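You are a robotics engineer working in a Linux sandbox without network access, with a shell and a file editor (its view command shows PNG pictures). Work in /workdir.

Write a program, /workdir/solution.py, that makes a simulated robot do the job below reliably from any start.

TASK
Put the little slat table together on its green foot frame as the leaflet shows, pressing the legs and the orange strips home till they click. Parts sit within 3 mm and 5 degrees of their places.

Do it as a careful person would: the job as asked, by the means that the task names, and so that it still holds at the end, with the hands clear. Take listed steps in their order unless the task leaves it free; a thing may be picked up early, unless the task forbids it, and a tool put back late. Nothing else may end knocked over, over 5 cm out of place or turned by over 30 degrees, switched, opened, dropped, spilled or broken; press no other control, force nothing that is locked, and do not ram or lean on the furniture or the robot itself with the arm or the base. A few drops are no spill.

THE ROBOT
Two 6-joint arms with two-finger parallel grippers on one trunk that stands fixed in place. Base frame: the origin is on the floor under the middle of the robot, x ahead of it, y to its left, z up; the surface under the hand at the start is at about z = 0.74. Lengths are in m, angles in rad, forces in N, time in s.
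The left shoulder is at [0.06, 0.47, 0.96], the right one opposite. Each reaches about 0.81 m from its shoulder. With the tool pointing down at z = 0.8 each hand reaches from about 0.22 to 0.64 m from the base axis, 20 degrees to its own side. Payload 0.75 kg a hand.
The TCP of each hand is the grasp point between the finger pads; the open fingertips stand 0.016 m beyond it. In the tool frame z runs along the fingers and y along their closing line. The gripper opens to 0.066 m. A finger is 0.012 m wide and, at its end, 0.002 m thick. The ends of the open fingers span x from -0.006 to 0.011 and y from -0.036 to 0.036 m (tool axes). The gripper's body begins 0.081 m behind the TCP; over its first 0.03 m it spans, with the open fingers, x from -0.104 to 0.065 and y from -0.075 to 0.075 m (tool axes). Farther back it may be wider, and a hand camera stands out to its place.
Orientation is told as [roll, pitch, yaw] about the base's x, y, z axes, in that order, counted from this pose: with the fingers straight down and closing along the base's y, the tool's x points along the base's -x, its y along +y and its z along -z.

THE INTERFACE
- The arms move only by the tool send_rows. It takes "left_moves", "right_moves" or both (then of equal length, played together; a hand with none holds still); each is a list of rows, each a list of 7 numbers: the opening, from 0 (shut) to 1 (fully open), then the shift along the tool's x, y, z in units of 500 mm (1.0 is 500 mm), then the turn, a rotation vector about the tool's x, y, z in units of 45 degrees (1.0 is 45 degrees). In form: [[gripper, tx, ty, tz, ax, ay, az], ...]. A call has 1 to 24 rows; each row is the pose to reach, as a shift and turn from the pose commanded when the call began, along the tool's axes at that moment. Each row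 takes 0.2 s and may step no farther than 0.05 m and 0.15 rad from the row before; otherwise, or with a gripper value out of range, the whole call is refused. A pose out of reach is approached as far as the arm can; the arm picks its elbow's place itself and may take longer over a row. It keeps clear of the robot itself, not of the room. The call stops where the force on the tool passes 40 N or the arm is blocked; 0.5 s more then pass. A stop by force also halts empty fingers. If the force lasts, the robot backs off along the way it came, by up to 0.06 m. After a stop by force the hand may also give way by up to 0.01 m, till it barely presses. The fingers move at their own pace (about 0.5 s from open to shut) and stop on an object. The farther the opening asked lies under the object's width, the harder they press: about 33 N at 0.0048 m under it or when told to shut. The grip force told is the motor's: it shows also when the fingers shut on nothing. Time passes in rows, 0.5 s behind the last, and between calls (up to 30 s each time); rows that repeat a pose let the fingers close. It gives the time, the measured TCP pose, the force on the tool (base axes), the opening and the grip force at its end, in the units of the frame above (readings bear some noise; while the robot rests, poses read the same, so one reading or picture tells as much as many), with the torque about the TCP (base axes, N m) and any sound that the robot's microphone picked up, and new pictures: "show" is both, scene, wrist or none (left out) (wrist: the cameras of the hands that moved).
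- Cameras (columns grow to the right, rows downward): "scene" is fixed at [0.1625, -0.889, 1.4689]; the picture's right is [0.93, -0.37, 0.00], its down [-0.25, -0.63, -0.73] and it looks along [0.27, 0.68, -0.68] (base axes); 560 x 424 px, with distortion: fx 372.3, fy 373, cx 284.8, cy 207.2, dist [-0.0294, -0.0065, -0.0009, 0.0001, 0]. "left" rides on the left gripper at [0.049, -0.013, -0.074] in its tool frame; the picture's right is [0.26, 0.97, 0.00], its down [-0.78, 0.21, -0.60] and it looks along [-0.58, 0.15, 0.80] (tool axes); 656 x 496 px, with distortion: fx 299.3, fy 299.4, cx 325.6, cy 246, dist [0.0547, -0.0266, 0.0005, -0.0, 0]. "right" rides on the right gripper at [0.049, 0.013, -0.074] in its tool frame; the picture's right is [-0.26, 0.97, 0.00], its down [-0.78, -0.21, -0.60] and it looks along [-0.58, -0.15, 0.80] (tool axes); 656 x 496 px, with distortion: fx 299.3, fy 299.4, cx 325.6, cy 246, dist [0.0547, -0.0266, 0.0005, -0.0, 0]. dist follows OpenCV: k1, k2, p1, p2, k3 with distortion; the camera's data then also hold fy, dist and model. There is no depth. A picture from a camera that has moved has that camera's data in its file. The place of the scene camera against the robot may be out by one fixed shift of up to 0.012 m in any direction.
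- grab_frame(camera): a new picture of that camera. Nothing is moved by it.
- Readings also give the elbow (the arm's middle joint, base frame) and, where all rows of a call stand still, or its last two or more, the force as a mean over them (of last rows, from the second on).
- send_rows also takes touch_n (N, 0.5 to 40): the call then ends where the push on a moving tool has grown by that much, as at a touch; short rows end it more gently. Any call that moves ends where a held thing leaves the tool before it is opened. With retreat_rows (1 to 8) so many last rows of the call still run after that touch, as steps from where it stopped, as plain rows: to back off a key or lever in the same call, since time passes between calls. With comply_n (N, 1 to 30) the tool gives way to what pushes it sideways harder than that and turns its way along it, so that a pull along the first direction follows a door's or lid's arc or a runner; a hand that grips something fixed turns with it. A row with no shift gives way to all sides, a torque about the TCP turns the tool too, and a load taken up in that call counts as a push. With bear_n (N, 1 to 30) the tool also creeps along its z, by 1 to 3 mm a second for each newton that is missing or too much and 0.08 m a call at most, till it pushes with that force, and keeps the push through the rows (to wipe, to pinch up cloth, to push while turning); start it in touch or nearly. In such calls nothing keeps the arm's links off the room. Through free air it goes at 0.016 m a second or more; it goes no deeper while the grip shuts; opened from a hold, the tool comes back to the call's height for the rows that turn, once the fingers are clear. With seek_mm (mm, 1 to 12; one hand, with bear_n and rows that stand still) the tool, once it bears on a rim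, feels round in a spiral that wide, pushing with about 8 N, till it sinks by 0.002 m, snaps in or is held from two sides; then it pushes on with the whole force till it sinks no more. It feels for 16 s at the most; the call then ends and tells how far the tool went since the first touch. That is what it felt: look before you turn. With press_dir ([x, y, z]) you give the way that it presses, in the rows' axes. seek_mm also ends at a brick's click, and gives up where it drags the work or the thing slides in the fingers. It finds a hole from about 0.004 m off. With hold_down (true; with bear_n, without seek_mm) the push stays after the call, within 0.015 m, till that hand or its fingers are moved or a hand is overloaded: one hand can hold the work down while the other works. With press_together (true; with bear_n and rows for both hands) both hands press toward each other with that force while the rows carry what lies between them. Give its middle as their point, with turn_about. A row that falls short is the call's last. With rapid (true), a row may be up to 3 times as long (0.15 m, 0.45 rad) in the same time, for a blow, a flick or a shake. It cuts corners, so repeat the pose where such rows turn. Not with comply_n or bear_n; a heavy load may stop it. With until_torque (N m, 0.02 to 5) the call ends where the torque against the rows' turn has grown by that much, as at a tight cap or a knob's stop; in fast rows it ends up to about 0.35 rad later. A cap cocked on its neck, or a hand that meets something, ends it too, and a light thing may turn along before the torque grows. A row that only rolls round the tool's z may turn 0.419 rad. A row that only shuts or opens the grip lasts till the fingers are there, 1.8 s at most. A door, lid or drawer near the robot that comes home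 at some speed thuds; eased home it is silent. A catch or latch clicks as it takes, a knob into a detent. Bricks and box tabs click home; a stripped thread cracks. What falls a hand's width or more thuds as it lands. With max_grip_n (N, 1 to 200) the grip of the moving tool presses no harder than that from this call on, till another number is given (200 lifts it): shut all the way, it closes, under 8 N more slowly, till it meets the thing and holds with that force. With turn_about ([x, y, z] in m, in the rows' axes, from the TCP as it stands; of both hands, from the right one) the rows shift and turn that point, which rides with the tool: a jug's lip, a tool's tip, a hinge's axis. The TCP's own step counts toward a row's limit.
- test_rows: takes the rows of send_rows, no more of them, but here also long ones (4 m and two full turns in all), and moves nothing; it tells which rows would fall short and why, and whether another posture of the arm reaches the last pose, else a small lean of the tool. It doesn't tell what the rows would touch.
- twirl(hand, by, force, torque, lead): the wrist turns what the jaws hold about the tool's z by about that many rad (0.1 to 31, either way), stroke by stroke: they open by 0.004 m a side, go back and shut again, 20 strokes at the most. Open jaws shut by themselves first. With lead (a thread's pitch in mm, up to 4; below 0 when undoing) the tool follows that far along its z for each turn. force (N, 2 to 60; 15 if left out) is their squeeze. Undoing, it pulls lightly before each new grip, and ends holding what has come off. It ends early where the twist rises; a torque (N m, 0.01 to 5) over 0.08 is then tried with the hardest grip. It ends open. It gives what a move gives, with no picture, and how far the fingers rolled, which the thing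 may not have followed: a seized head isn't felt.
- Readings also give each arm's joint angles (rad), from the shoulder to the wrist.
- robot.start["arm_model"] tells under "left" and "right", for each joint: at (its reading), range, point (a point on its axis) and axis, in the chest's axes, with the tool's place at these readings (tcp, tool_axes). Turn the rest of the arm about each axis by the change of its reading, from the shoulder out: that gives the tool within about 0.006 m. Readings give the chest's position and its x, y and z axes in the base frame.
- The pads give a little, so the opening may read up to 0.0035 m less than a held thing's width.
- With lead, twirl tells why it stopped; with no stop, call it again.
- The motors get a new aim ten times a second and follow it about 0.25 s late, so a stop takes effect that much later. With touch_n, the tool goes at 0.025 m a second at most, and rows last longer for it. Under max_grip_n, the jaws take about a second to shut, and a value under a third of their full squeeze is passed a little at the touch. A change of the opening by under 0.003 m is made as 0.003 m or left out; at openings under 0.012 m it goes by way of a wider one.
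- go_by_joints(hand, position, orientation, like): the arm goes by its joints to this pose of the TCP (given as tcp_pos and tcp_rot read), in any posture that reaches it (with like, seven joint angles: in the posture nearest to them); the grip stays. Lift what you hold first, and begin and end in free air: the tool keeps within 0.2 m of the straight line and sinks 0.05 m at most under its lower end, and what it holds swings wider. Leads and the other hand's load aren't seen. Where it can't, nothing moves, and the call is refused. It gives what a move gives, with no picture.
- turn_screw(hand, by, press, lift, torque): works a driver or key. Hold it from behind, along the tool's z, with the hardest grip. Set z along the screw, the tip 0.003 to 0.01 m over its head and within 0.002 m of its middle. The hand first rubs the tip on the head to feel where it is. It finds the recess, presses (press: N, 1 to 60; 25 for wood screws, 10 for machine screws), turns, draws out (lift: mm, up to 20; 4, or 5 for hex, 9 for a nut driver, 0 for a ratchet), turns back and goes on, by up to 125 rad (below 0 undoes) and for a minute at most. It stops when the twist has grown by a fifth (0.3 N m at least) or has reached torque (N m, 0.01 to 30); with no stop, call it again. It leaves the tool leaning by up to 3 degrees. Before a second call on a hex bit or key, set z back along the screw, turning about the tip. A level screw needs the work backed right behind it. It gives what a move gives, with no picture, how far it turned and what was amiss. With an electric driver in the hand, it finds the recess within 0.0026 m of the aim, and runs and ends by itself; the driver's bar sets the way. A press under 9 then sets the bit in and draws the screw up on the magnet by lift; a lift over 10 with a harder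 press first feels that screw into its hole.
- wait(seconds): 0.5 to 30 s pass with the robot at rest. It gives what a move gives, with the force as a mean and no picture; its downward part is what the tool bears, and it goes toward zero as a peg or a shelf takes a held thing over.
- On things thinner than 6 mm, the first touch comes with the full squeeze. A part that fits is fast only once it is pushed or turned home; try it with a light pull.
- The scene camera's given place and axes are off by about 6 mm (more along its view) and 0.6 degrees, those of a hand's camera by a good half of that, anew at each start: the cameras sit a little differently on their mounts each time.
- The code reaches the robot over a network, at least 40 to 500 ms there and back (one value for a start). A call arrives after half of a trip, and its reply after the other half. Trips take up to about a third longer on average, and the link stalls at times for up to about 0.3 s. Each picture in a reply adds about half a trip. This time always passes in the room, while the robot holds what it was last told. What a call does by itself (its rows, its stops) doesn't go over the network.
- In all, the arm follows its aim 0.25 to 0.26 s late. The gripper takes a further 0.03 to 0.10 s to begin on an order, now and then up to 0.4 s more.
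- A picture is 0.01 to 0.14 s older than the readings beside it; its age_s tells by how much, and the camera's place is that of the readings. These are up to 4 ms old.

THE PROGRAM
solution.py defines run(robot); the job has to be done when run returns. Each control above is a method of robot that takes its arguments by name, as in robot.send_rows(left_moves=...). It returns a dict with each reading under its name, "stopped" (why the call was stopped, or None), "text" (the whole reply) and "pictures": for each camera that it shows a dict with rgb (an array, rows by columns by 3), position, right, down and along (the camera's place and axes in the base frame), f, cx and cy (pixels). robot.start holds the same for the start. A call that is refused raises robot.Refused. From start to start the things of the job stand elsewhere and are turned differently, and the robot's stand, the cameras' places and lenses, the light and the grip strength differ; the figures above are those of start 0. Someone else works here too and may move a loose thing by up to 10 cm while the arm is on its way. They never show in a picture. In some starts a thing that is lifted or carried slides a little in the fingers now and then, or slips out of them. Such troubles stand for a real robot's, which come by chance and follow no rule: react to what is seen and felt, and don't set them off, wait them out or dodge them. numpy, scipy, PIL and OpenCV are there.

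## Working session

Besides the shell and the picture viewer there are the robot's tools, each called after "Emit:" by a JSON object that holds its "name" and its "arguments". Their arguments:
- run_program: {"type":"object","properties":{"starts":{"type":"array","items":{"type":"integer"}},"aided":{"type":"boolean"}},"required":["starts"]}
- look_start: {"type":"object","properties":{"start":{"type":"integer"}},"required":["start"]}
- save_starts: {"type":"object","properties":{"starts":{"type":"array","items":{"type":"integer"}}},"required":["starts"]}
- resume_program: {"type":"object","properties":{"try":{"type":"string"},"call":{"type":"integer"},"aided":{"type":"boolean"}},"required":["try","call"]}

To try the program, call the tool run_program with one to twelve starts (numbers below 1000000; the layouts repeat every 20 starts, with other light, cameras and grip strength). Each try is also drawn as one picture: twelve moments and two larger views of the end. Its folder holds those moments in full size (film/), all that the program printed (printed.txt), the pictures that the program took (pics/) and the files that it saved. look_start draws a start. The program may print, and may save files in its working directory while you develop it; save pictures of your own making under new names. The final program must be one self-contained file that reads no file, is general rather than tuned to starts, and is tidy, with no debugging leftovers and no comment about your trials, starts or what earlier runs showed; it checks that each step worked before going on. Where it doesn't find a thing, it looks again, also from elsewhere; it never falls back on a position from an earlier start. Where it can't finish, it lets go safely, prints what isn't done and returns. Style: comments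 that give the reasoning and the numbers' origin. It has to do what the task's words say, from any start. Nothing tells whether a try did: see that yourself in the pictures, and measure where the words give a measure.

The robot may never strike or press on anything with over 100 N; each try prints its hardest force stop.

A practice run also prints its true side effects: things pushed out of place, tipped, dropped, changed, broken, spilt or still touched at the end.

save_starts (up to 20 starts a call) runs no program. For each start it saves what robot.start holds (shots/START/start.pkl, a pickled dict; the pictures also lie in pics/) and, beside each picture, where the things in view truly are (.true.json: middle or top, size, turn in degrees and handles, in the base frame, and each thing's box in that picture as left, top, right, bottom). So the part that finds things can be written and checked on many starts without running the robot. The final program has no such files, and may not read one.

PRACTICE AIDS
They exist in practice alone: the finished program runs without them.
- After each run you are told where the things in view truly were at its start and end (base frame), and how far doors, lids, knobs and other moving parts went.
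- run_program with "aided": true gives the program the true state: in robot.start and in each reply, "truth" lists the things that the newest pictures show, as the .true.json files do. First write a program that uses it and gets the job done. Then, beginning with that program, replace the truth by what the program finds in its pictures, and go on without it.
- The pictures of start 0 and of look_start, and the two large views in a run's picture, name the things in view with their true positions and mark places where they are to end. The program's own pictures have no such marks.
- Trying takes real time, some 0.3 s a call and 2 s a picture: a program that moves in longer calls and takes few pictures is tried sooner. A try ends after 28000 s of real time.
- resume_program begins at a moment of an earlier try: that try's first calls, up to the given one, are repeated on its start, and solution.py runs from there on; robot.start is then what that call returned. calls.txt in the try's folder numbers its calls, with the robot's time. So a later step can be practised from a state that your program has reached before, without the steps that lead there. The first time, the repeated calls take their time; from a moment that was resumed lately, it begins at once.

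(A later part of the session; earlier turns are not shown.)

```bash
cd /workdir && cat dev/p/e_arm.py
```

```text
# ---------------------------------------------------------------- the arms
# Link lengths and joint ranges are those of the robot's arm model; the ranges keep a little spare.

UPPER_ARM = np.array([0.05955, 0, 0.3])
FOREARM, HAND = 0.3, 0.1997
JOINT_LOW = np.array([-2.6, -1.5, 0.36, -2.6, 0.25, -2.98])
JOINT_HIGH = np.array([2.6, 1.17, 2.75, 2.6, 2.12, 2.98])
OPENING = 0.066
CRUISE = 0.94  # with the TCP this high, a carried part clears all that stands on the table by 2 cm
FINGERS_DOWN = np.diag([-1.0, 1.0, -1.0])

# Measured by moving each joint to and fro in small steps, and by pressing on the table:
PLAY = np.array([5.5, 13.5, 8, 3.5, 2.5, 6.5]) * 1e-3  # half the band in which friction holds a joint, rad
SAG = np.array([0, 18, 7, 0, 1.5, 0]) * 1e-3           # middle of that band (reading less command), rad
SCATTER = np.array([1.3, 2.5, 4.0]) * 1e-3             # how unevenly the three big joints step, rad
STIFFNESS = np.array([150, 270, 200, 40, 60, 8.0])     # N m per rad

# How well a pose is to be met (m and rad, along the goal's axes).
ROUGHLY = np.array([3 * MM, 2 * MM, 3 * MM, 0.02, 0.02, 0.015])
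CLOSELY = np.array([2 * MM, 1 * MM, 0.7 * MM, 0.008, 0.006, 0.008])

# The finger's outline as the hand's camera sees it: x, y (outward from its pad) and z in the tool
# frame, mm. Each edge is start, end and the direction out of the finger.
FINGER_EDGES = np.array([[[7.0, 0, 16.2], [0.0, 0, 16.2], [0, 0, 1]],
                         [[-2.1, 0.2, 14.4], [-16.4, 4.1, -25.4], [-1, 0, 0]],
                         [[8.7, 3.4, 14.0], [15.3, 17.0, -18.2], [1, 1, 0.5]]]) * MM
FINGER_BODIES = [np.array(corners) * MM for corners in (
    [[8.3, 0, 16.2], [8.3, 2.5, 16.2], [-1.5, 0, 16.2], [-1.5, 2.5, 16.2],
     [21, 7, -45], [21, 29, -45], [-27, 7, -55], [-27, 30, -55]],
    [[x, y, z] for x, z in ((17, -27), (26, -38), (29, -46), (29, -56), (10, -56)) for y in (5.5, 27)],
    [[x, y, z] for x in (-30, 25) for y in (6, 30) for z in (-50, -80)])]
PAD = np.array([3.4, 0, 16.2]) * MM  # middle of the fingertips' end, tool frame


def forward(shoulder, q):
    upper = about_z(q[0]) @ about_y(q[1])
    fore = upper @ about_y(q[2])
    tool = fore @ about_z(q[3]) @ about_y(q[4]) @ about_z(q[5])
    return pose(tool, shoulder + upper @ UPPER_ARM + FOREARM * fore[:, 2] + HAND * tool[:, 2])


def backward(shoulder, tools):
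    """Joint angles (elbow up) for one tool pose or an array of them. Beyond reach, the elbow's
    angle runs on below its range."""
    wrist = tools[..., :3, 3] - HAND * tools[..., :3, 2] - shoulder
    x, y, z = np.moveaxis(wrist, -1, 0)
    upper, crank = np.linalg.norm(UPPER_ARM), np.arctan2(UPPER_ARM[0], UPPER_ARM[2])
    cosine = (x * x + y * y + z * z - upper ** 2 - FOREARM ** 2) / (2 * upper * FOREARM)
    bend = np.arccos(np.clip(cosine, -1, 1))
    turn = np.arctan2(y, x)
    lean = np.arctan2(np.hypot(x, y), z) - np.arctan2(FOREARM * np.sin(bend), upper + FOREARM * np.cos(bend)) - crank
    slope = lean + bend + crank
    fore = Rotation.from_euler("ZY", np.stack([turn, slope], -1).reshape(-1, 2)).as_matrix()
    hand = np.swapaxes(fore.reshape(tools.shape[:-2] + (3, 3)), -1, -2) @ tools[..., :3, :3]
    return np.stack([turn, lean, bend + crank - np.maximum(cosine - 1, 0), np.arctan2(hand[..., 1, 2], hand[..., 0, 2]),
                     np.arccos(np.clip(hand[..., 2, 2], -1, 1)), np.arctan2(hand[..., 2, 1], -hand[..., 2, 0])], -1)


def jacobian(function, q):
    here = function(q)
    return np.stack([gap(here, function(q + 1e-6 * unit)) / 1e-6 for unit in np.eye(len(q))], 1)


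def tool_at(position, yaw=0.0, tilt=0.0):
    """Fingers down and closing across the heading `yaw`, then swung forward by `tilt`."""
    return pose(about_z(yaw) @ about_y(-tilt) @ FINGERS_DOWN, position)


def between(a, b, share):
    step = gap(a, b) * share
    return pose(twist(step)[:3, :3] @ a[:3, :3], a[:3, 3] + step[:3])


class Arm:
    """One arm with its camera. Poses given to it and by it are true ones, unless they are called aims."""

    def __init__(self, robot, side):
        self.robot, self.side = robot, side
        self.sign = 1 if side == "left" else -1
        self.shoulder = np.array([0.06, 0.47 * self.sign, 0.96])
        # What the readings get wrong: six joint zeros, a twist of the tool, the shoulder's place.
        self.errors = np.zeros(15)
        # The hand's camera in the tool frame, from the robot's data sheet till the fingers tell better.
        s = self.sign
        axes = np.array([[0.2562 * s, 0.9666, 0], [-0.7758, 0.2056 * s, -0.5966], [-0.5767, 0.1528 * s, 0.8025]])
        self.eye = pose(Rotation.from_matrix(axes.T).as_matrix(), (0.0487, -0.0128 * s, -0.0738))
        self.sag, self.band = SAG.copy(), PLAY.copy()
        self.opening, self.snapped = OPENING, False
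        self.read(robot.start)
        self.aim, self.aim_known = forward(self.shoulder, self.q - self.sag), False

    # -- what the arm knows of itself

    def read(self, reply):
        """The joint angles and the TCP are read with separate noise, so both are merged."""
        def reading(name):
            return np.array(reply[f"{self.side}_{name}"])

        self.reply = reply
        for sound in re.findall("snap|click|pop", str(reply.get("heard"))):
            self.snapped = sound != "pop"  # a catch pops when it lets go again
        q = reading("joint angles")[[0, 1, 3, 4, 5, 6]] * [-self.sign, 1, 1, -self.sign, 1, -self.sign]
        tcp = pose(Rotation.from_euler("xyz", reading("tcp_rot")).as_matrix() @ FINGERS_DOWN, reading("tcp_pos"))
        weights = np.array([3.5] * 3 + [1] * 3)  # noise: 0.16 mm and 0.55 mrad, against 0.55 mrad a joint
        slopes = jacobian(lambda a: forward(self.shoulder, a), q) * weights[:, None]
        miss = gap(forward(self.shoulder, q), tcp) * weights
        self.q = q + np.linalg.solve(slopes.T @ slopes + np.eye(6), slopes.T @ miss)
        self.width = float(reading("gripper_width"))
        self.force = np.array(reply.get(f"{self.side}_mean force", reading("ft_force")))

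    def tool(self, q=None, errors=None):
        q, errors = self.q if q is None else q, self.errors if errors is None else errors
        return forward(self.shoulder + errors[12:], q + errors[:6]) @ twist(errors[6:12])

    def joints_for(self, tools):
        return backward(self.shoulder + self.errors[12:], tools @ inverse(twist(self.errors[6:12]))) - self.errors[:6]

    def spare(self, tools):
        """How far, in rad, the tightest joint is from the end of its range."""
        q = self.joints_for(tools)
        return np.minimum(q - JOINT_LOW, JOINT_HIGH - q).min(-1)

    # -- seeing

    def picture(self):
        reply = self.robot.grab_frame(camera=self.side)
        self.read({**self.reply, "heard": None, **reply})
        picture = Picture(reply["pictures"][self.side])
        picture.arm, picture.q, picture.width = self, self.q, self.width
        return self.mask(picture)

    def mask(self, picture):
        picture.covered[:] = 0
        for body, side in itertools.product(FINGER_BODIES, (-1, 1)):
            picture.cover(carry(inverse(self.eye), (body + [0, picture.width / 2, 0]) * [1, side, 1]))
        return picture

    def camera(self, picture):
        return self.tool(picture.q) @ self.eye

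    def viewpoint(self, point, yaw, tilt, distance, ahead=20 * DEG):
        """The tool pose that shows the point `ahead` of the fingers' direction. Up to about
        24 degrees the picture is free of the fingers."""
        seen = self.eye[:3, 3] * [1, 0, 1] + distance * np.array([-np.sin(ahead), 0, np.cos(ahead)])
        return tool_at(point, yaw, tilt) @ at(*-seen)

    def bearing(self, point):
        return np.arctan2(point[1] - self.shoulder[1], point[0] - self.shoulder[0])

    def find_eye(self, pictures):
        """The camera sits some millimetres off its stated place; the fingers' outline shows where.
        Tells whether it did."""
        columns = [[], [], []]
        for (start, end, out), side in itertools.product(FINGER_EDGES, (-1, 1)):
            points = np.linspace(start, end, 10 if start[2] == end[2] else 30) + [0, pictures[0].width / 2, 0]
            for column, item in zip(columns, (points, (end - start) * 20, out / MM)):
                column.append(np.broadcast_to(item, points.shape) * [1, side, 1])
        edges = [np.vstack(column) for column in columns]
        edges += [np.full(len(edges[0]), "finger"), np.ones(len(edges[0]))]
        # Only the fingers are dark in all pictures, so the brightest of each pixel shows them clean.
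        merged = copy(pictures[0])
        merged.rgb, merged.covered = np.max([picture.rgb for picture in pictures], axis=0), 0 * merged.covered
        fit = max((fit_edges(merged, lambda eye: edges, inverse(self.eye), [4 * MM] * 3 + [0.006] * 3, reach)
                   for reach in (40, 64)), key=Fit.share)
        if fit.share() < 0.8:
            return False
        self.eye = inverse(fit.pose)
        for picture in pictures:
            self.mask(picture)
        return True

    # -- moving

    def call(self, control, **arguments):
        try:
            self.read(getattr(self.robot, control)(**arguments))
        except self.robot.Refused as refusal:
            raise Trouble(f"the robot refused a move: {refusal}") from refusal

    def play(self, aims):
        """Sends aims as rows. Returns why the robot stopped, if it did."""
        for first in range(0, len(aims), 24):
            batch = aims[first:first + 24]
            scale = np.array([0.5] * 3 + [np.pi / 4] * 3)
            rows = [[self.opening / OPENING, *map(float, untwist(inverse(self.aim) @ aim) / scale)] for aim in batch]
            self.call("send_rows", **{f"{self.side}_moves": rows}, show="none")
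            self.aim = batch[-1]
            if self.reply["stopped"] or "out of reach" in self.reply["text"]:
                # The robot has put its aim about where the tool is, without telling exactly where.
                self.aim, self.aim_known = forward(self.shoulder, self.q), False
                return self.reply["stopped"] or "out of reach"
        return None

    def learn_aim(self):
        """Makes the robot's aim known again by giving it outright. Only for free air."""
        turn = Rotation.from_matrix(self.aim[:3, :3] @ FINGERS_DOWN).as_euler("xyz")
        self.call("go_by_joints", hand=self.side, position=self.aim[:3, 3].tolist(), orientation=turn.tolist(),
                  like=list(self.reply[f"{self.side}_joint angles"]))
        self.aim_known = not self.reply["stopped"]

    def command(self, goals, pace):
        """Goes through joint commands in rows of at most `pace` m and 0.13 rad."""
        previous, aims = backward(self.shoulder, self.aim), []
        for goal in goals:
            fine = [forward(self.shoulder, q) for q in np.linspace(previous, goal, 9)]
            size = np.array([untwist(inverse(a) @ b) for a, b in zip(fine, fine[1:])]) * 8
            count = int(np.ceil(max(np.linalg.norm(size[:, :3], axis=1).max() / pace,
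                                    np.linalg.norm(size[:, 3:], axis=1).max() / 0.13, 1)))
            aims += [forward(self.shoulder, q) for q in np.linspace(previous, goal, count + 1)[1:]]
            previous = goal
        return self.play(aims)

    def drive(self, waypoints, pace=0.03, free=True):
        """Goes through joint angles, as they will read. Each command leads by the band of friction on
        the side toward which the joint moves. A move through free air teaches band and sag."""
        ways = np.tanh(np.diff([self.q, *waypoints], axis=0) / 0.0015)
        stop = self.command(waypoints - self.sag + self.band * ways, pace)
        log("  drive", self.side, len(waypoints), self.q, (self.q - backward(self.shoulder, self.aim)) * 1000, ways[-1], fine=2)
        if stop:
            raise Trouble(f"the {self.side} arm stopped: {stop}")
        if free:
            error = np.clip(self.q - waypoints[-1], -0.012, 0.012) * np.abs(ways[-1]) * [1, 1, 1, 0.5, 0.5, 0.7]
            self.sag += 0.35 * error
            self.band = np.clip(self.band - 0.2 * error * ways[-1], 0.4 * PLAY, 2 * PLAY)

    def press(self, point, forces):
        """Presses straight down at a point of the tool's frame, harder and harder till something
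        snaps. Aiming deeper would not do: the soft joints would push as much sideways. So each
        joint's command leads by just the torque that the force takes of it."""
        start = self.q
        leads = -jacobian(lambda q: self.tool(q) @ at(*point), start)[2] / STIFFNESS
        for force in forces:
            if self.force[2] > 34:  # at 40 N the robot would stop
                break
            caught = self.snapped  # after the snap, one more push seats the part fully
            stop = self.command([start - self.sag + force * leads + self.band * np.tanh(force * leads / 0.01)], 0.012)
            log("push", force, gap(self.tool(start), self.tool())[:3] * 1000, self.force)
            if stop or caught:
                break
        self.drive([self.q], 0.003, free=False)

    def line(self, start, goal, pace=0.03):
        size = gap(start, goal)
        count = int(np.ceil(max(np.linalg.norm(size[:3]) / (0.95 * pace), np.linalg.norm(size[3:]) / 0.12, 1)))
        tools = np.array([between(start, goal, k / count) for k in range(1, count + 1)])
        # High up and far out the arm cannot hold the tool upright: it is drawn in toward the shoulder.
        for tool in tools:
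            inward = (self.shoulder - tool[:3, 3]) * [1, 1, 0]
            for _ in range(40):
                if self.joints_for(tool)[2] > JOINT_LOW[2] - 0.02:
                    break
                tool[:3, 3] += 2 * MM * inward / np.linalg.norm(inward)
        return list(self.joints_for(tools))

    def glide(self, *goals, pace=0.03, free=True):
        """Straight lines through the goals."""
        stations = [self.tool(), *goals]
        self.drive([q for a, b in zip(stations, goals) for q in self.line(a, b, pace)], pace, free)

    def travel(self, goal, held=None):
        """Up to cruising height, across by the joints, and down to the goal. What is held stays level."""
        def raised(tool):
            return at(z=max(0, CRUISE - tool[2, 3])) @ tool

        if not self.aim_known:
            self.glide(raised(self.tool()))
            self.learn_aim()
        up = self.line(self.tool(), raised(self.tool()))
        down = self.line(goal, raised(goal))[::-1] + [self.joints_for(goal)]
        across = []
        for q in np.linspace(up[-1], down[0], 2 + int(np.abs(down[0] - up[-1]).max() / 0.3))[1:-1]:
            middle = self.tool(q)
            if held is not None and self.joints_for(levelled(middle @ held) @ inverse(held))[4] < JOINT_HIGH[4]:
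                middle = levelled(middle @ held) @ inverse(held)
            across.append(self.line(middle, raised(middle))[-1])
        self.drive(up + across + down)

    def grip(self, opening):
        self.opening = float(np.clip(opening, 0, OPENING))
        self.play([self.aim])

    def holds(self, width):
        """The pads give, so the opening reads about 1 mm under the width."""
        return abs(self.width - width + 1 * MM) < 3 * MM

    def miss(self, goal, held=np.eye(4)):
        """How far the goal lies from the frame `held` (given in the tool's), along the goal's axes."""
        return along_axes(goal) @ gap(self.tool() @ held, goal)

    def nudge(self, goal, held, tolerance, free=True):
        """One small step toward the goal. The big joints step unevenly, so each is left held by its
        friction unless moving it promises to do better than the wrist alone can."""
        slopes = along_axes(goal) @ jacobian(lambda q: self.tool(q) @ held, self.q) / tolerance[:, None]
        miss = self.miss(goal, held) / tolerance
        choices = []
        for big in itertools.product((False, True), repeat=3):
            moving = np.array(big + (True,) * 3)
            step = np.zeros(6)
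            step[moving] = np.linalg.lstsq(slopes[:, moving], miss, rcond=None)[0]
            spread = ((slopes[:, :3] * SCATTER * big) ** 2).sum()
            choices.append((((miss - slopes @ step) ** 2).sum() + spread, moving, step))
        _, moving, step = min(choices, key=lambda choice: choice[0])
        wanted = self.q + step / max(1, np.abs(step).max() / 0.08)
        self.drive([wanted], 0.01, free)
        log("  nudge", moving[:3] * 1, "step", step * 1000, "err", (self.q - wanted) * 1000, "miss", self.miss(goal, held) * 1000, fine=1)

    def settle(self, goal, tolerance, held=np.eye(4), tries=8):
        """Nudges, in free air, till the miss is within the tolerance (m and rad, along the goal's axes)."""
        if self.spare(goal @ inverse(held)) < -0.02:
            raise Trouble(f"the {self.side} arm does not reach that far")
        for _ in range(tries):
            if (np.abs(self.miss(goal, held)) < tolerance).all():
                return
            self.nudge(goal, held, tolerance)
            if self.force[2] > 20:  # friction alone shows as up to 15 N
                raise Trouble(f"the {self.side} hand has met something")


def calibrate(arms, sightings):
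    """Adjusts the arms' errors and the things' places to sightings (arm, picture, fit, thing).
    The things lie level at known heights."""
    pictures = list(dict.fromkeys(picture for _, picture, _, _ in sightings))
    things = list(dict.fromkeys(thing for *_, thing in sightings))
    # Unknowns and their spreads. Joint zeros are off by a few degrees, the tool and the shoulder by
    # millimetres, each picture has a small error of its own, and a thing may be anywhere.
    of_arm = [0.015] * 3 + [0.04] * 3 + [1.5 * MM] * 3 + [0.004] * 3 + [8 * MM, 3 * MM, 2 * MM]
    spreads = [(arm, of_arm) for arm in arms]
    spreads += [(picture, [0.3 * MM] * 3 + [0.002] * 3) for picture in pictures]
    spreads += [(thing, [1.0] * 3) for thing in things]
    ends = np.cumsum([len(spread) for _, spread in spreads])
    columns = {key: slice(end - len(spread), end) for (key, spread), end in zip(spreads, ends)}
    prior = np.concatenate([spread for _, spread in spreads]) ** -2
    floor = np.diag([0.3 * MM, 0.3 * MM, 1 * MM, 0.02, 0.006, 0.002]) ** 2  # what the models' errors leave of a fit

    slopes, roots = np.zeros((len(sightings), 6, ends[-1])), []
    for slope, (arm, picture, fit, thing) in zip(slopes, sightings):
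        by_errors = jacobian(lambda errors: arm.tool(picture.q, errors) @ arm.eye @ fit.pose, arm.errors)
        slope[:, columns[arm]] = along_axes(thing.place) @ by_errors
        slope[:, columns[picture]] = slope[:, columns[arm]][:, 6:12]
        slope[:, columns[thing]] = -np.eye(6)[:, [0, 1, 5]]
        roots.append(np.linalg.cholesky(np.linalg.inv(np.linalg.inv(fit.information + np.eye(6)) + floor)).T)
    slopes, trust = roots @ slopes, np.ones(len(sightings))
    for _ in range(6):
        misses = np.array([root @ untwist(inverse(thing.place) @ arm.camera(picture) @ fit.pose)
                           for root, (arm, picture, fit, thing) in zip(roots, sightings)])
        weighted, pull = (slopes * trust[:, None, None]).reshape(-1, ends[-1]), np.zeros(ends[-1])
        pull[:15 * len(arms)] = np.concatenate([arm.errors for arm in arms])
        step = -np.linalg.solve(weighted.T @ slopes.reshape(-1, ends[-1]) + np.diag(prior),
                                weighted.T @ misses.ravel() + prior * pull)
        for arm in arms:
            arm.errors = arm.errors + step[columns[arm]]
        for thing in things:
            x, y, yaw = step[columns[thing]]
            thing.place = thing.place @ at(x, y, 0, yaw)
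        off = np.linalg.norm(misses + slopes @ step, axis=1)
        trust = 1 / (1 + (off / 3) ** 2)  # a sighting over three standard deviations off counts little
```

Emit:
{"name": "resume_program", "arguments": {"try": "022_start307", "call": 52}}

```text
start 307: the program ran to its end; ended at 366 s after 145 calls; force stops 0; side effects: none; picture: runs/027_start307/film.png
truly, at the start (base frame, m): foot frame middle [0.435, -0.07, 0.757], turned -90.0 degrees; pegged rail middle [0.347, -0.526, 0.754], turned -44.0 degrees; pegged rail middle [0.325, -0.307, 0.754], turned -122.0 degrees; dark slat middle [0.417, 0.287, 0.756], turned -8.0 degrees; pale slat middle [0.425, 0.336, 0.756], turned -8.0 degrees; pale slat middle [0.41, 0.237, 0.756], turned -8.0 degrees; pale slat middle [0.403, 0.188, 0.756], turned -8.0 degrees; pale slat middle [0.389, 0.089, 0.756], turned -8.0 degrees; dark slat middle [0.396, 0.138, 0.756], turned -8.0 degrees; table leg middle [0.528, -0.287, 0.797], turned -93.0 degrees; table leg middle [0.525, -0.337, 0.797], turned -93.0 degrees; table leg middle [0.522, -0.387, 0.797], turned -93.0 degrees; table leg middle [0.519, -0.437, 0.797], turned -93.0 degrees; keeper strip middle [0.518, -0.209, 0.746], turned 90.0 degrees; keeper strip middle [0.64, -0.429, 0.746], turned -151.0 degrees; slat rest middle [0.407, 0.213, 0.746], turned -98.0 degrees
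truly, at the end (base frame, m): foot frame middle [0.378, -0.106, 0.757], turned -60.0 degrees; pegged rail middle [0.347, -0.526, 0.754], turned -44.0 degrees; pegged rail middle [0.325, -0.307, 0.754], turned -122.0 degrees; dark slat middle [0.417, 0.287, 0.756], turned -8.0 degrees; pale slat middle [0.425, 0.336, 0.756], turned -8.0 degrees; pale slat middle [0.41, 0.237, 0.756], turned -8.0 degrees; pale slat middle [0.403, 0.188, 0.756], turned -8.0 degrees; pale slat middle [0.389, 0.089, 0.756], turned -8.0 degrees; dark slat middle [0.396, 0.138, 0.756], turned -8.0 degrees; table leg middle [0.528, -0.287, 0.797], turned -93.0 degrees; table leg middle [0.525, -0.337, 0.797], turned -93.0 degrees; table leg middle [0.522, -0.387, 0.797], turned -93.0 degrees; table leg middle [0.519, -0.437, 0.797], turned -93.0 degrees; keeper strip middle [0.522, -0.616, 0.746], turned 99.0 degrees; keeper strip middle [0.64, -0.429, 0.746], turned -151.0 degrees; leg holder middle [0.524, -0.362, 0.753], turned -93.0 degrees
Setting a strip right: the strip is not where it was.
Setting a strip right: the right arm stopped: stopped in row 6 (right hand): the held thing left the tool; the commanded pose is now the measured one.
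File "solution.py", line 1546, in recover
    self.put_back(self.at_work[0], thing)
    ~~~~~~~~~~~~~^^^^^^^^^^^^^^^^^^^^^^^^
  File "solution.py", line 1534, in put_back
    self.find_again(arm, thing)
    ~~~~~~~~~~~~~~~^^^^^^^^^^^^
  File "solution.py", line 1366, in find_again
    raise Trouble(f"the {thing.kind.name} is nowhere to be seen")
<run_path>.Trouble: the strip is nowhere to be seen
```

```bash
cd /workdir && grep -v nudge runs/027_start307/log.txt | cut -c1-220
```

```text
#52 site 562 21.8 
#52 SITE [435.7 -74.5] 89.64568926083649 [380.0 -110.0] 119.99999999999999 ['strip'] 
#52 spot 324 0.6 [515.0 -550.0] 
#52 HOLD strip 0.5 right [-56.6 0.0] 
#54 look strip 170 [94.8 98.7 90.9 0.0] [-0.1 0.2 1.2 -1.1 1.2 0.6] [001]
#56 look strip 170 [94.8 98.7 90.9 0.0] [0.1 -0.2 -0.4 -3.6 1.0 -1.0] [002]
#58 look strip 120 [94.5 98.0 90.9 0.0] [-0.4 0.5 -0.4 0.2 -2.1 0.8] [003]
#63 gripped 17.0 [-0.1 -0.4 -0.6 -2.3 -0.7 -2.4] 
#67 in hand strip 146 [89.3 92.2 86.4 0.0] [0.7 0.2 0.1 -4.2 -4.1 -2.2] [004]
#70 laid [0.6 -0.0 0.3 -0.5 -3.3 -0.8] 
#72 HOLD foot frame 0.8 right [2.0 -87.3] 
#75 look foot frame 161 [56.6 59.0 48.3 66.7] [1.2 -0.3 -0.5 -0.6 -1.0 1.2] [005]
#77 look foot frame 161 [63.5 67.0 51.7 77.8] [0.1 -0.0 0.4 -0.8 -3.6 -0.5] [006]
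#79 look foot frame 125 [66.3 81.5 50.9 66.7] [-0.9 0.5 -0.2 0.7 1.3 1.4] [007]
#88 gripped 21.6 [-0.1 0.1 0.8 -2.1 -1.7 -2.7] 
#91 in hand foot frame 91 [66.3 88.5 44.2 0.0] [-1.5 -0.1 0.4 -0.1 -10.2 0.6] [008]
#94 laid [1.0 -1.0 0.1 -0.6 -2.2 -0.3] 
#96 CHECKPOINT 
#96 HOLD strip 0.2 right [-56.6 0.0] 
#99 look strip 117 [93.8 98.0 89.5 0.0] [-0.1 0.1 0.6 -0.1 1.0 -0.2] [009]
#101 look strip 170 [94.8 98.7 90.9 0.0] [0.0 0.1 -0.4 -2.2 -0.2 -0.5] [010]
#103 look strip 170 [94.5 98.0 90.9 0.0] [0.2 -0.3 -0.0 -1.8 -1.6 1.0] [011]
#107 gripped 17.0 [-0.0 -0.2 -0.1 3.2 -5.3 4.0] 
#109 in hand strip 149 [88.2 85.5 90.9 0.0] [0.2 0.2 -0.2 -3.7 -3.3 -5.7] [012]
#113 look strip 180 [79.4 65.1 93.8 0.0] [1.2 1.7 -1.1 -27.2 -23.3 2.9] [013]
#115 look strip 180 [72.1 59.9 84.4 0.0] [-0.3 0.7 -0.0 0.2 -1.7 0.8] [014]
#115 face 8.009434 0.0 
#117 look strip 180 [50.2 69.1 31.2 0.0] [-0.1 -0.7 -0.2 1.0 -1.0 -2.7] [015]
#121 gripped 10.8 [1.1 0.4 0.5 8.0 -2.4 -2.2] 
#127 look strip 119 [87.9 85.3 90.5 0.0] [-3.4 6.1 1.5 -1.8 1.2 39.3] [016]
#129 look strip 170 [84.3 82.2 86.4 0.0] [0.4 0.4 -0.1 -1.7 -2.7 1.7] [017]
#131 look strip 120 [88.1 85.3 90.9 0.0] [-0.1 0.5 0.1 -0.2 -2.2 0.4] [018]
#140 gripped 17.0 [-0.8 0.0 -0.0 9.9 -5.2 -2.1] 
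#146 in hand strip 146 [87.3 83.6 90.9 0.0] [0.2 0.1 -0.6 -4.9 -0.1 -1.4] [019]
#149 laid [0.1 0.1 0.0 1.0 -1.8 -2.0] 
#151 === ROLLED strip 2 
#155 top [020]
#155 search strip 0.43 [511.0 -552.0] 16 1 
#155 top [021]
#155 search strip 0.5 [511.0 -552.0] 14 0 
#155 kinds [(False, 162, np.float64(0.92))] 
#155 face -65.34786 0.0 
#155 again strip (back) [514.7 -551.6 739.7 -52.2 -10.0 264.8] [022]
#155 HOLD strip 0.2 right [-55.2 87.3] 
#155 spot 433 0.2 [515.0 -550.0] 
#157 look strip 161 [14.6 0.7 28.6 0.0] [-8.3 -1.0 -1.0 -0.1 2.4 3.9] [023]
#157 TROUBLE the strip is not where it was 
#161 top [024]
#161 search strip 0.36 [547.0 -600.0] 14 1 
#161 top [025]
#161 search strip 0.36 [550.0 -600.0] 14 0 
#161 kinds [(False, 169, np.float64(0.94))] 
#161 face -73.950554 0.0 
#161 again strip (back) [553.5 -602.2 738.4 -18.4 -16.6 250.3] [026]
#161 HOLD strip 0.2 right [-56.6 0.0] 
#161 spot 433 0.2 [515.0 -550.0] 
#163 look strip 120 [94.5 98.0 90.9 0.0] [-0.1 0.1 1.7 -0.2 -2.2 -5.3] [027]
#165 look strip 120 [94.5 98.0 90.9 0.0] [-0.6 0.1 -1.1 0.1 1.9 0.2] [028]
#167 look strip 170 [94.1 97.4 90.9 0.0] [0.3 -0.0 -0.2 -1.1 0.8 -1.5] [029]
#176 gripped 17.2 [1.3 -0.5 0.9 -2.2 5.6 1.4] 
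#178 in hand strip 145 [92.3 93.7 90.9 0.0] [0.0 0.2 0.3 -4.7 -5.2 5.9] [030]
#179 STOPPED stopped in row 6 (right hand): the held thing left the tool; the commanded pose is now the measured one 
#179 TROUBLE the right arm stopped: stopped in row 6 (right hand): the held thing left the tool; the commanded pose is now the measured one 
#185 top [031]
#185 top [032]
#187 top [033]
#187 top [034]
#189 top [035]
#189 top [036]
#191 top [037]
#191 top [038]
#193 top [039]
#193 top [040]
#195 top [041]
#195 top [042]
#197 top [043]
#197 top [044]
#197 Traceback (most recent call last):
  File "solution.py", line 1542, in recover
    self.set_right(thing)
    ~~~~~~~~~~~~~~^^^^^^^
  File "solution.py", line 1516, in set_right
    self.pass_on(arm, thing, np.pi / 2 if thing.kind is ON_BACK else np.pi, ON_SIDE[kind], untilted)
    ~~~~~~~~~~~~^^^^^^^^^^^^^^^^^^^^^^^^^^^^^^^^^^^^^^^^^^^^^^^^^^^^^^^^^^^^^^^^^^^^^^^^^^^^^^^^^^^^
  File "solution.py", line 1490, in pass_on
    giver.travel(choose_meeting((giver, taker), (inverse(in_hand), hold)) @ inverse(in_hand))
    ~~~~~~~~~~~~^^^^^^^^^^^^^^^^^^^^^^^^^^^^^^^^^^^^^^^^^^^^^^^^^^^^^^^^^^^^^^^^^^^^^^^^^^^^^
  File "solution.py", line 816, in travel
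    self.drive(up + across + down)
    ~~~~~~~~~~^^^^^^^^^^^^^^^^^^^^
  File "solution.py", line 760, in drive
    raise Trouble(f"the {self.side} arm stopped: {stop}")
<run_path>.Trouble: the right arm stopped: stopped in row 6 (right hand): the held thing left the tool; the commanded pose is now the measured one

During handling of the above exception, another exception occurred:

Traceback (most recent call last):
  File "solution.py", line 1851, in dev_run
    try: body(rec)
         ~~~~^^^^^
  File "solution.py", line 1895, in body
    roll_over(job,th,t)
    ~~~~~~~~~^^^^^^^^^^
  File "solution.py", line 1888, in roll_over
    job.recover(arm,thing)
    ~~~~~~~~~~~^^^^^^^^^^^
  File "solution.py", line 1546, in recover
    self.put_back(self.at_work[0], thing)
    ~~~~~~~~~~~~~^^^^^^^^^^^^^^^^^^^^^^^^
  File "solution.py", line 1534, in put_back
    self.find_again(arm, thing)
    ~~~~~~~~~~~~~~~^^^^^^^^^^^^
  File "solution.py", line 1366, in find_again
    raise Trouble(f"the {thing.kind.name} is nowhere to be seen")
<run_path>.Trouble: the strip is nowhere to be seen
 
#197 END 211 
```

View /workdir/runs/027_start307/film.png

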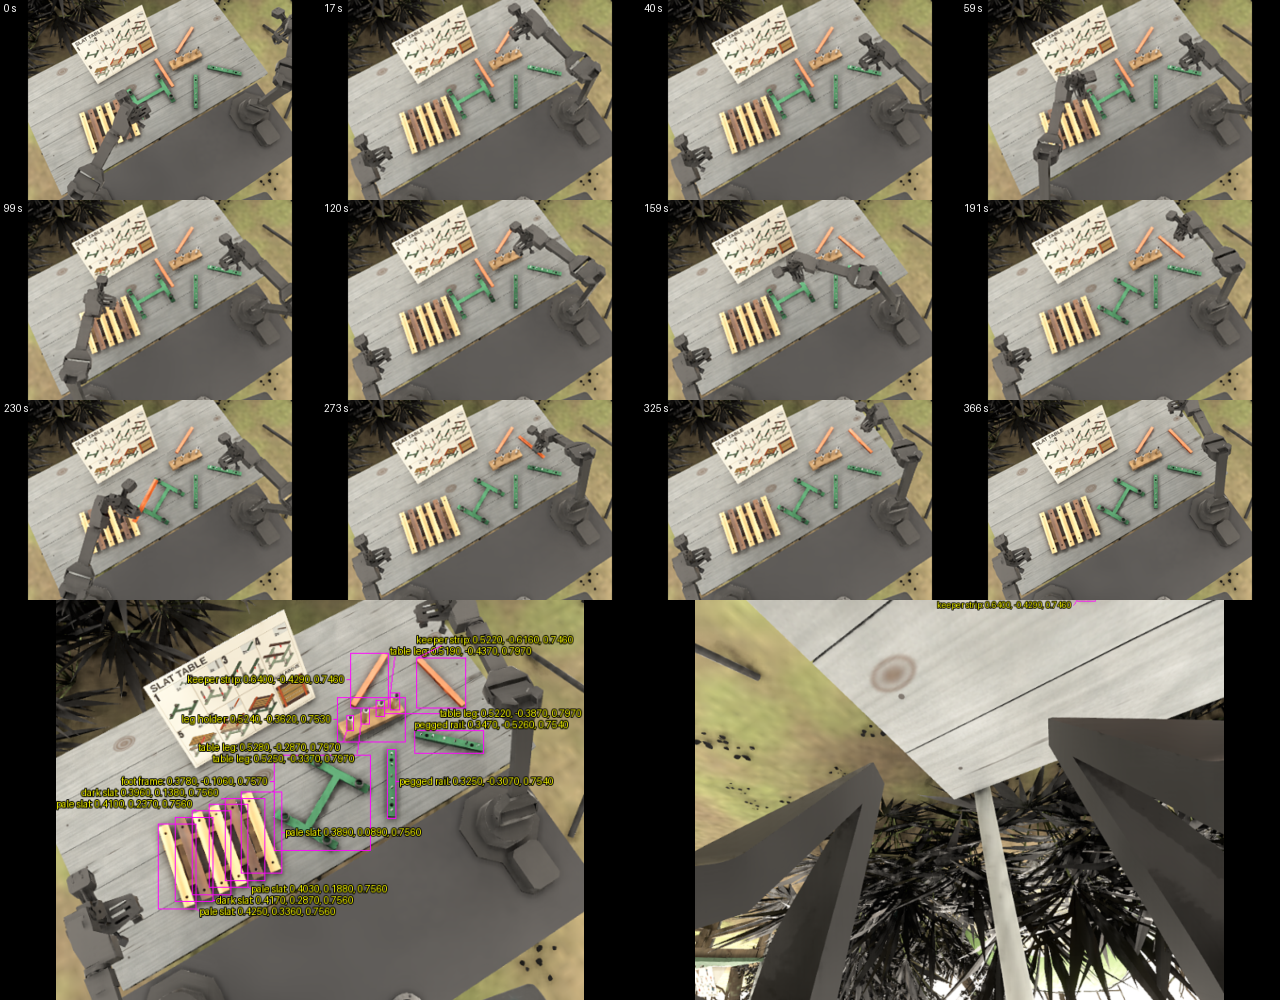

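```bash
cd /workdir/runs/027_start307/dbg && python -c "
import cv2,numpy as np
ims=[cv2.imread(f'{n:03d}.jpg') for n in (20,24,31,43)]
print([i.shape for i in ims])
h=min(i.shape[0] for i in ims)
im=np.hstack(ims); im=cv2.resize(im,None,fx=1600/im.shape[1],fy=1600/im.shape[1],interpolation=cv2.INTER_AREA); cv2.imwrite('/tmp/a.png',im)
ims=[cv2.resize(cv2.imread(f'{n:03d}.jpg'),(656,496),interpolation=cv2.INTER_AREA) for n in (15,17,22,30)]
cv2.imwrite('/tmp/b.png',np.vstack([np.hstack(ims[:2]),np.hstack(ims[2:])]))
"; cat /workdir/dev/p/c_vision.py
```

```text
[(434, 934, 3), (434, 934, 3), (434, 934, 3), (434, 934, 3)]
# ---------------------------------------------------------------- pictures
# Colour cues run from 0 to 1. Pictures are first scaled so that the table is a neutral grey of 150;
# then the parts show as about: green (90, 170, 115), orange (245, 145, 95), pale wood (245, 210, 145)
# and dark wood (150, 115, 98). Strong light washes orange and pale wood out till they look alike,
# so in a search both count as "warm", and size tells them apart.

def saturation(c):
    return (c[..., 0] - c[..., 2]) / (c[..., 0] + 8)


def redness(c):
    return (c[..., 0] - c[..., 1]) / (c[..., 0] + 8)


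def brightness(c):
    return np.log(c.mean(-1) + 10)


def green(c):
    return ramp((c[..., 1] - np.maximum(c[..., 0], 0.9 * c[..., 2])) / (c[..., 1] + 12), 0.08, 0.24)


def warm(c):
    return ramp((c[..., 1] - c[..., 2]) / (c[..., 1] + 8) + 0.25 * np.log((c[..., 0] + 1) / 150), 0.18, 0.27)


def brown(c):
    return ramp(redness(c), 0.05, 0.14) * (1 - warm(c))


CUES = {
    "green": green,
    "orange": lambda c: ramp(saturation(c), 0.15, 0.45) * ramp(redness(c), 0.05, 0.28) + 1.5 * np.log(c[..., 0] + 10),
    "pale": lambda c: 0.8 * ramp(saturation(c), 0.05, 0.30) + 1.2 * brightness(c),
    "brown": lambda c: ramp(saturation(c), 0.0, 0.25),
    "crease": lambda c: 2 * brightness(c),
    "bright": lambda c: 1.5 * brightness(c),
    "hole": lambda c: -1.5 * brightness(c),
    "black": lambda c: -1.5 * brightness(c) - green(c),
    "finger": lambda c: 1 - ramp(c.mean(-1), 90, 130),  # even a finger's lit side stays under 90
}


class Picture:
    def __init__(self, data):
        rgb = np.asarray(data["rgb"], np.float32)
        # Much of any picture is grey table, which shows the camera's exposure and colour cast.
        sample = rgb[::4, ::4].reshape(-1, 3)
        grey = sample[(np.ptp(sample, axis=1) < 0.25 * sample.max(1)) & (sample.max(1) > 70) & (sample.max(1) < 245)]
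        level = grey.mean(1, keepdims=True)
        table = np.median(grey / level * np.percentile(level, 60), axis=0) if len(grey) else 150
        self.rgb = rgb * 150 / np.float32(table)
        self.focal = np.array([data["f"], data.get("fy", data["f"])])
        self.centre = np.array([data["cx"], data["cy"]])
        self.dist = np.array(data.get("dist", np.zeros(5)), float)
        self.covered = np.zeros(self.rgb.shape[:2], np.uint8)

    def project(self, points):
        """Pixels of points given in the camera's frame; what lies outside the view stays outside."""
        xy = np.clip(points[..., :2] / np.maximum(points[..., 2:], 1e-3), -1.6, 1.6)
        x, y = xy[..., 0], xy[..., 1]
        k1, k2, p1, p2, k3 = self.dist
        square = np.minimum(x * x + y * y, 2.2)
        gain = 1 + square * (k1 + square * (k2 + square * k3))
        return np.stack([x * gain + 2 * p1 * x * y + p2 * (square + 2 * x * x),
                         y * gain + 2 * p2 * x * y + p1 * (square + 2 * y * y)], -1) * self.focal + self.centre

    def colours(self, pixels):
        return cv2.remap(self.rgb, pixels.astype(np.float32), None, cv2.INTER_LINEAR, borderMode=cv2.BORDER_REPLICATE)

    def shows(self, points):
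        """Which points lie inside the picture and are not covered."""
        limit = np.array(self.covered.shape[::-1]) - 4
        pixels = self.project(points)
        index = np.clip(pixels, 0, limit).astype(int)
        return ((points[..., 2] > 0.02) & (pixels > 3).all(-1) & (pixels < limit).all(-1)
                & (self.covered[index[..., 1], index[..., 0]] == 0))

    def cover(self, corners):
        """Leaves out of account what lies behind the convex body with these corners (camera's frame)."""
        share = np.linspace(0, 1, 9)[:, None, None, None]
        points = (corners[:, None] * share + corners[None] * (1 - share)).reshape(-1, 3)
        points = points[points[:, 2] > 0.004]
        if len(points):
            pixels = points[:, :2] / points[:, 2:] * self.focal * 1.015 + self.centre  # 1.015: the lens's mean bulge
            hull = cv2.convexHull(np.round(pixels).astype(np.int32))
            cv2.fillConvexPoly(self.covered, hull, 1)
            cv2.polylines(self.covered, [hull], True, 1, 9)

    def steps(self, pixels, normals, cues, reach):
        """The three likeliest edges on each pixel's normal, as offsets and merits (0 to 1)."""
        span = np.arange(-reach - 4, reach + 4.01, 0.5)
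        line = pixels[:, None] + span[None, :, None] * normals[:, None]
        aside = 0.8 * (normals[:, ::-1] * [-1, 1])[:, None]
        profile = (self.colours(line) + self.colours(line + aside) + self.colours(line - aside)) / 3

        def slide(values, kernel):
            return cv2.filter2D(values, -1, np.array([kernel], np.float32), borderType=cv2.BORDER_REPLICATE)

        # The cue says whether a step goes the right way; the colour's slope says exactly where it is.
        rightness = np.ones(profile.shape[:2], np.float32)
        for cue in set(cues) - {"metal"}:
            inside = CUES[cue.split()[-1]](profile[cues == cue])
            rightness[cues == cue] = slide(inside, [0.5] * 4 + [0] * 3 + [-0.5] * 4)
        slope = np.linalg.norm(slide(profile, np.array([-1, -2, -1.5, 0, 1.5, 2, 1]) / 4.5), axis=-1)
        before, here, after = slope[:, 6:-8], slope[:, 7:-7], slope[:, 8:-6]
        vertex = 0.5 * (before - after) / np.minimum(before - 2 * here + after, -1e-6)
        offsets = span[7:-7] + 0.5 * np.clip(vertex, -0.5, 0.5)
        peak = (here > before) & (here >= after) & (here > 3)  # under 3 grey levels it is grain
        merits = peak * np.clip(rightness[:, 7:-7], 0, 1) * here / (here + 8)
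        best = np.argsort(-merits * np.exp(-0.5 * (offsets / reach) ** 2), axis=1)[:, :3]
        return np.take_along_axis(offsets, best, 1), np.take_along_axis(merits, best, 1)


@dataclass
class Fit:
    pose: np.ndarray         # of the model, in the camera's frame
    information: np.ndarray  # what the picture alone tells of a twist of that pose
    points: np.ndarray       # the edge samples in view, in the model's frame
    along: np.ndarray        # their directions
    found: np.ndarray        # which of them lie on an edge of the picture

    def counts(self):
        """How many samples were found and how many are in view, for each axis that edges run along."""
        axis = np.abs(self.along).argmax(1)
        return np.bincount(axis, self.found, 3), np.bincount(axis, minlength=3)

    def shares(self):
        found, count = self.counts()
        return found / (count + 2)

    def share(self):
        """The part of the samples that was found. A bar's sides fit wherever it is slid along them,
        so its few crosswise edges have to count about as much."""
        found, count = self.counts()
        return np.average(found / (count + 2), weights=np.minimum(count, 12) + 1e-9)


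def fit_edges(picture, samples, guess, sigma, reach):
    """Moves a model till its edges lie on the picture's. `samples` gives the edge samples for an
    eye, `sigma` how far `guess` may be off (m and rad, model's axes), `reach` the first search (px)."""
    offset, prior = np.zeros(6), np.diag(np.asarray(sigma, float) ** -2)
    while True:
        last = reach <= 2
        current = guess @ twist(offset)
        edges = samples(inverse(current)[:3, 3])
        seen = carry(current, edges[0])
        use = picture.shows(seen) & (np.maximum(edges[4] * picture.focal[0] / np.abs(seen[:, 2]), 3) >= reach)
        if reach < 6:
            use &= ~np.char.startswith(edges[3], "under") | (edges[3] == "under orange")
        points, along, out, cues = (column[use] for column in edges[:4])
        if len(points) < 6:
            if last:
                return Fit(current, np.zeros((6, 6)), points, along, np.zeros(len(points), bool))
            reach = max(2, reach / 2)
            continue
        pixels = picture.project(seen[use])
        normals = (picture.project(carry(current, points + 1e-4 * along)) - pixels)[:, ::-1] * [-1, 1]
        outward = picture.project(carry(current, points + 1e-4 * out)) - pixels
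        normals *= (np.sign((normals * outward).sum(1)) / (np.linalg.norm(normals, axis=1) + 1e-12))[:, None]
        offsets, merits = picture.steps(pixels, normals, cues, reach)

        def across(six):
            return ((picture.project(carry(guess @ twist(six), points)) - pixels) * normals).sum(1)

        slopes = np.stack([(across(offset + 1e-6 * unit) - across(offset)) / 1e-6 for unit in np.eye(6)], 1)
        for width in np.array([0.6, 0.45, 0.3, 0.25, 0.25]) * reach:
            misses = across(offset)[:, None] - offsets
            weights = merits / (1 + (misses / width) ** 2) ** 2
            pick = weights.argmax(1)[:, None]
            miss, weight, merit = (np.take_along_axis(a, pick, 1)[:, 0] for a in (misses, weights, merits))
            weight = weight / max(1, reach / 4) ** 2  # a sample counts as good to about 1 px at the end
            information = slopes.T @ (slopes * weight[:, None])
            offset = offset - np.linalg.solve(information + prior, slopes.T @ (weight * miss) + prior @ offset)
        if last:
            return Fit(guess @ twist(offset), information, points, along, (np.abs(miss) < 1) & (merit > 0.15))
        reach = max(2, reach / 2)


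def fit_model(picture, model, guess, sigma, reach, screens=()):
    """Fits a model; `screens` are further shapes, in its frame, that may hide it."""
    def samples(eye):
        edges = outline(model, eye)
        free = ~unseen([*model, *screens], eye, edges[0])
        return [column[free] for column in edges]

    return fit_edges(picture, samples, guess, sigma, reach)


def best_fit(picture, model, guess, sigma, reaches, screens=(), shifts=()):
    """A wide search can be led astray by neighbouring edges: it has to fit clearly better than a
    narrow one. Small features cannot be searched widely at all; if under half of their edges are
    found, narrow searches are started from the guess moved by each of the `shifts`."""
    def fit_from(shift, reach):
        return fit_model(picture, model, guess @ shift, sigma, reach, moved(screens, inverse(shift)))

    best = reduce(lambda old, new: new if new.share() > old.share() + 0.05 else old,
                  [fit_from(at(), reach) for reach in reaches])
    if best.share() < 0.5 and shifts:
        other = max((fit_from(at(*shift), 8) for shift in shifts), key=Fit.share)
        if other.share() > best.share() + 0.05:
            return other
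    return best


class TopView:
    """Pictures laid onto a level plane, for finding things by their colour and footprint."""
    CELL = 3 * MM

    def __init__(self, pictures, x_range, y_range, z):
        self.xs, self.ys = np.arange(*x_range, self.CELL), np.arange(*y_range, self.CELL)
        grid = np.stack(np.meshgrid(self.xs, self.ys, [z], indexing="ij"), -1)[:, :, 0]
        self.rgb = np.zeros(grid.shape, np.float32)
        sharpest = np.zeros(grid.shape[:2])
        for picture in pictures:
            camera = picture.arm.camera(picture)
            seen = carry(inverse(camera), grid)
            sharpness = picture.shows(seen) * (camera[2, 3] - z) / np.linalg.norm(seen, axis=-1) ** 3
            better = sharpness > sharpest
            self.rgb[better] = picture.colours(picture.project(seen))[better]
            sharpest = np.maximum(sharpest, sharpness)
        self.known = (sharpest > 0).astype(np.float32)

    def cells(self, place, model, margin):
        grid = np.stack(np.meshgrid(self.xs, self.ys, [0.0], indexing="ij"), -1)
        return clearance(grid, footprint(moved(model, place))) < margin

    def strike_out(self, place, model):
        """What has been recognised is no evidence for anything else."""
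        self.rgb[self.cells(place, model, 5 * MM)] = 128

    def find(self, model, cue, step=2 * DEG):
        """The best place for the model's footprint and its score: 1 when it is wholly seen and filled
        with the colour, and a 9 mm band along its sides and across its ends is free of it."""
        colour = cue(self.rgb) * self.known
        steps = np.arange(-54, 55) * self.CELL
        grid = np.stack(np.meshgrid(steps, steps, [0.0], indexing="ij"), -1)

        def mean_over(values, cells):
            return cv2.filter2D(values, -1, (cells / cells.sum()).astype(np.float32), borderType=cv2.BORDER_CONSTANT)

        best = (-np.inf, None)
        for yaw in np.arange(0, np.pi, step):
            local = carry(at(yaw=-yaw), grid)
            away, length = clearance(local, footprint(model)), np.abs(local[:, :, 0, 0])
            inside, band = away < -0.5 * MM, (away > 3 * MM) & (away < 12 * MM)
            ends = band & (length > length[inside].max() + 4 * MM) & (np.abs(local[:, :, 0, 1]) < 9 * MM)
            score = mean_over(2 * colour - self.known, inside) - mean_over(colour, band) - 0.5 * mean_over(colour, ends)
            i, j = np.unravel_index(score.argmax(), score.shape)
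            if score[i, j] > best[0]:
                best = (float(score[i, j]), at(self.xs[i], self.ys[j], 0, yaw))
        return best


def footprint(model):
    """The model's boxes, drawn out far up and down."""
    return [Box(at(z=-2 - box.place[2, 3]) @ levelled(box.place), (*box.size[:2], 4.0))
            for box in model if isinstance(box, Box)]
```

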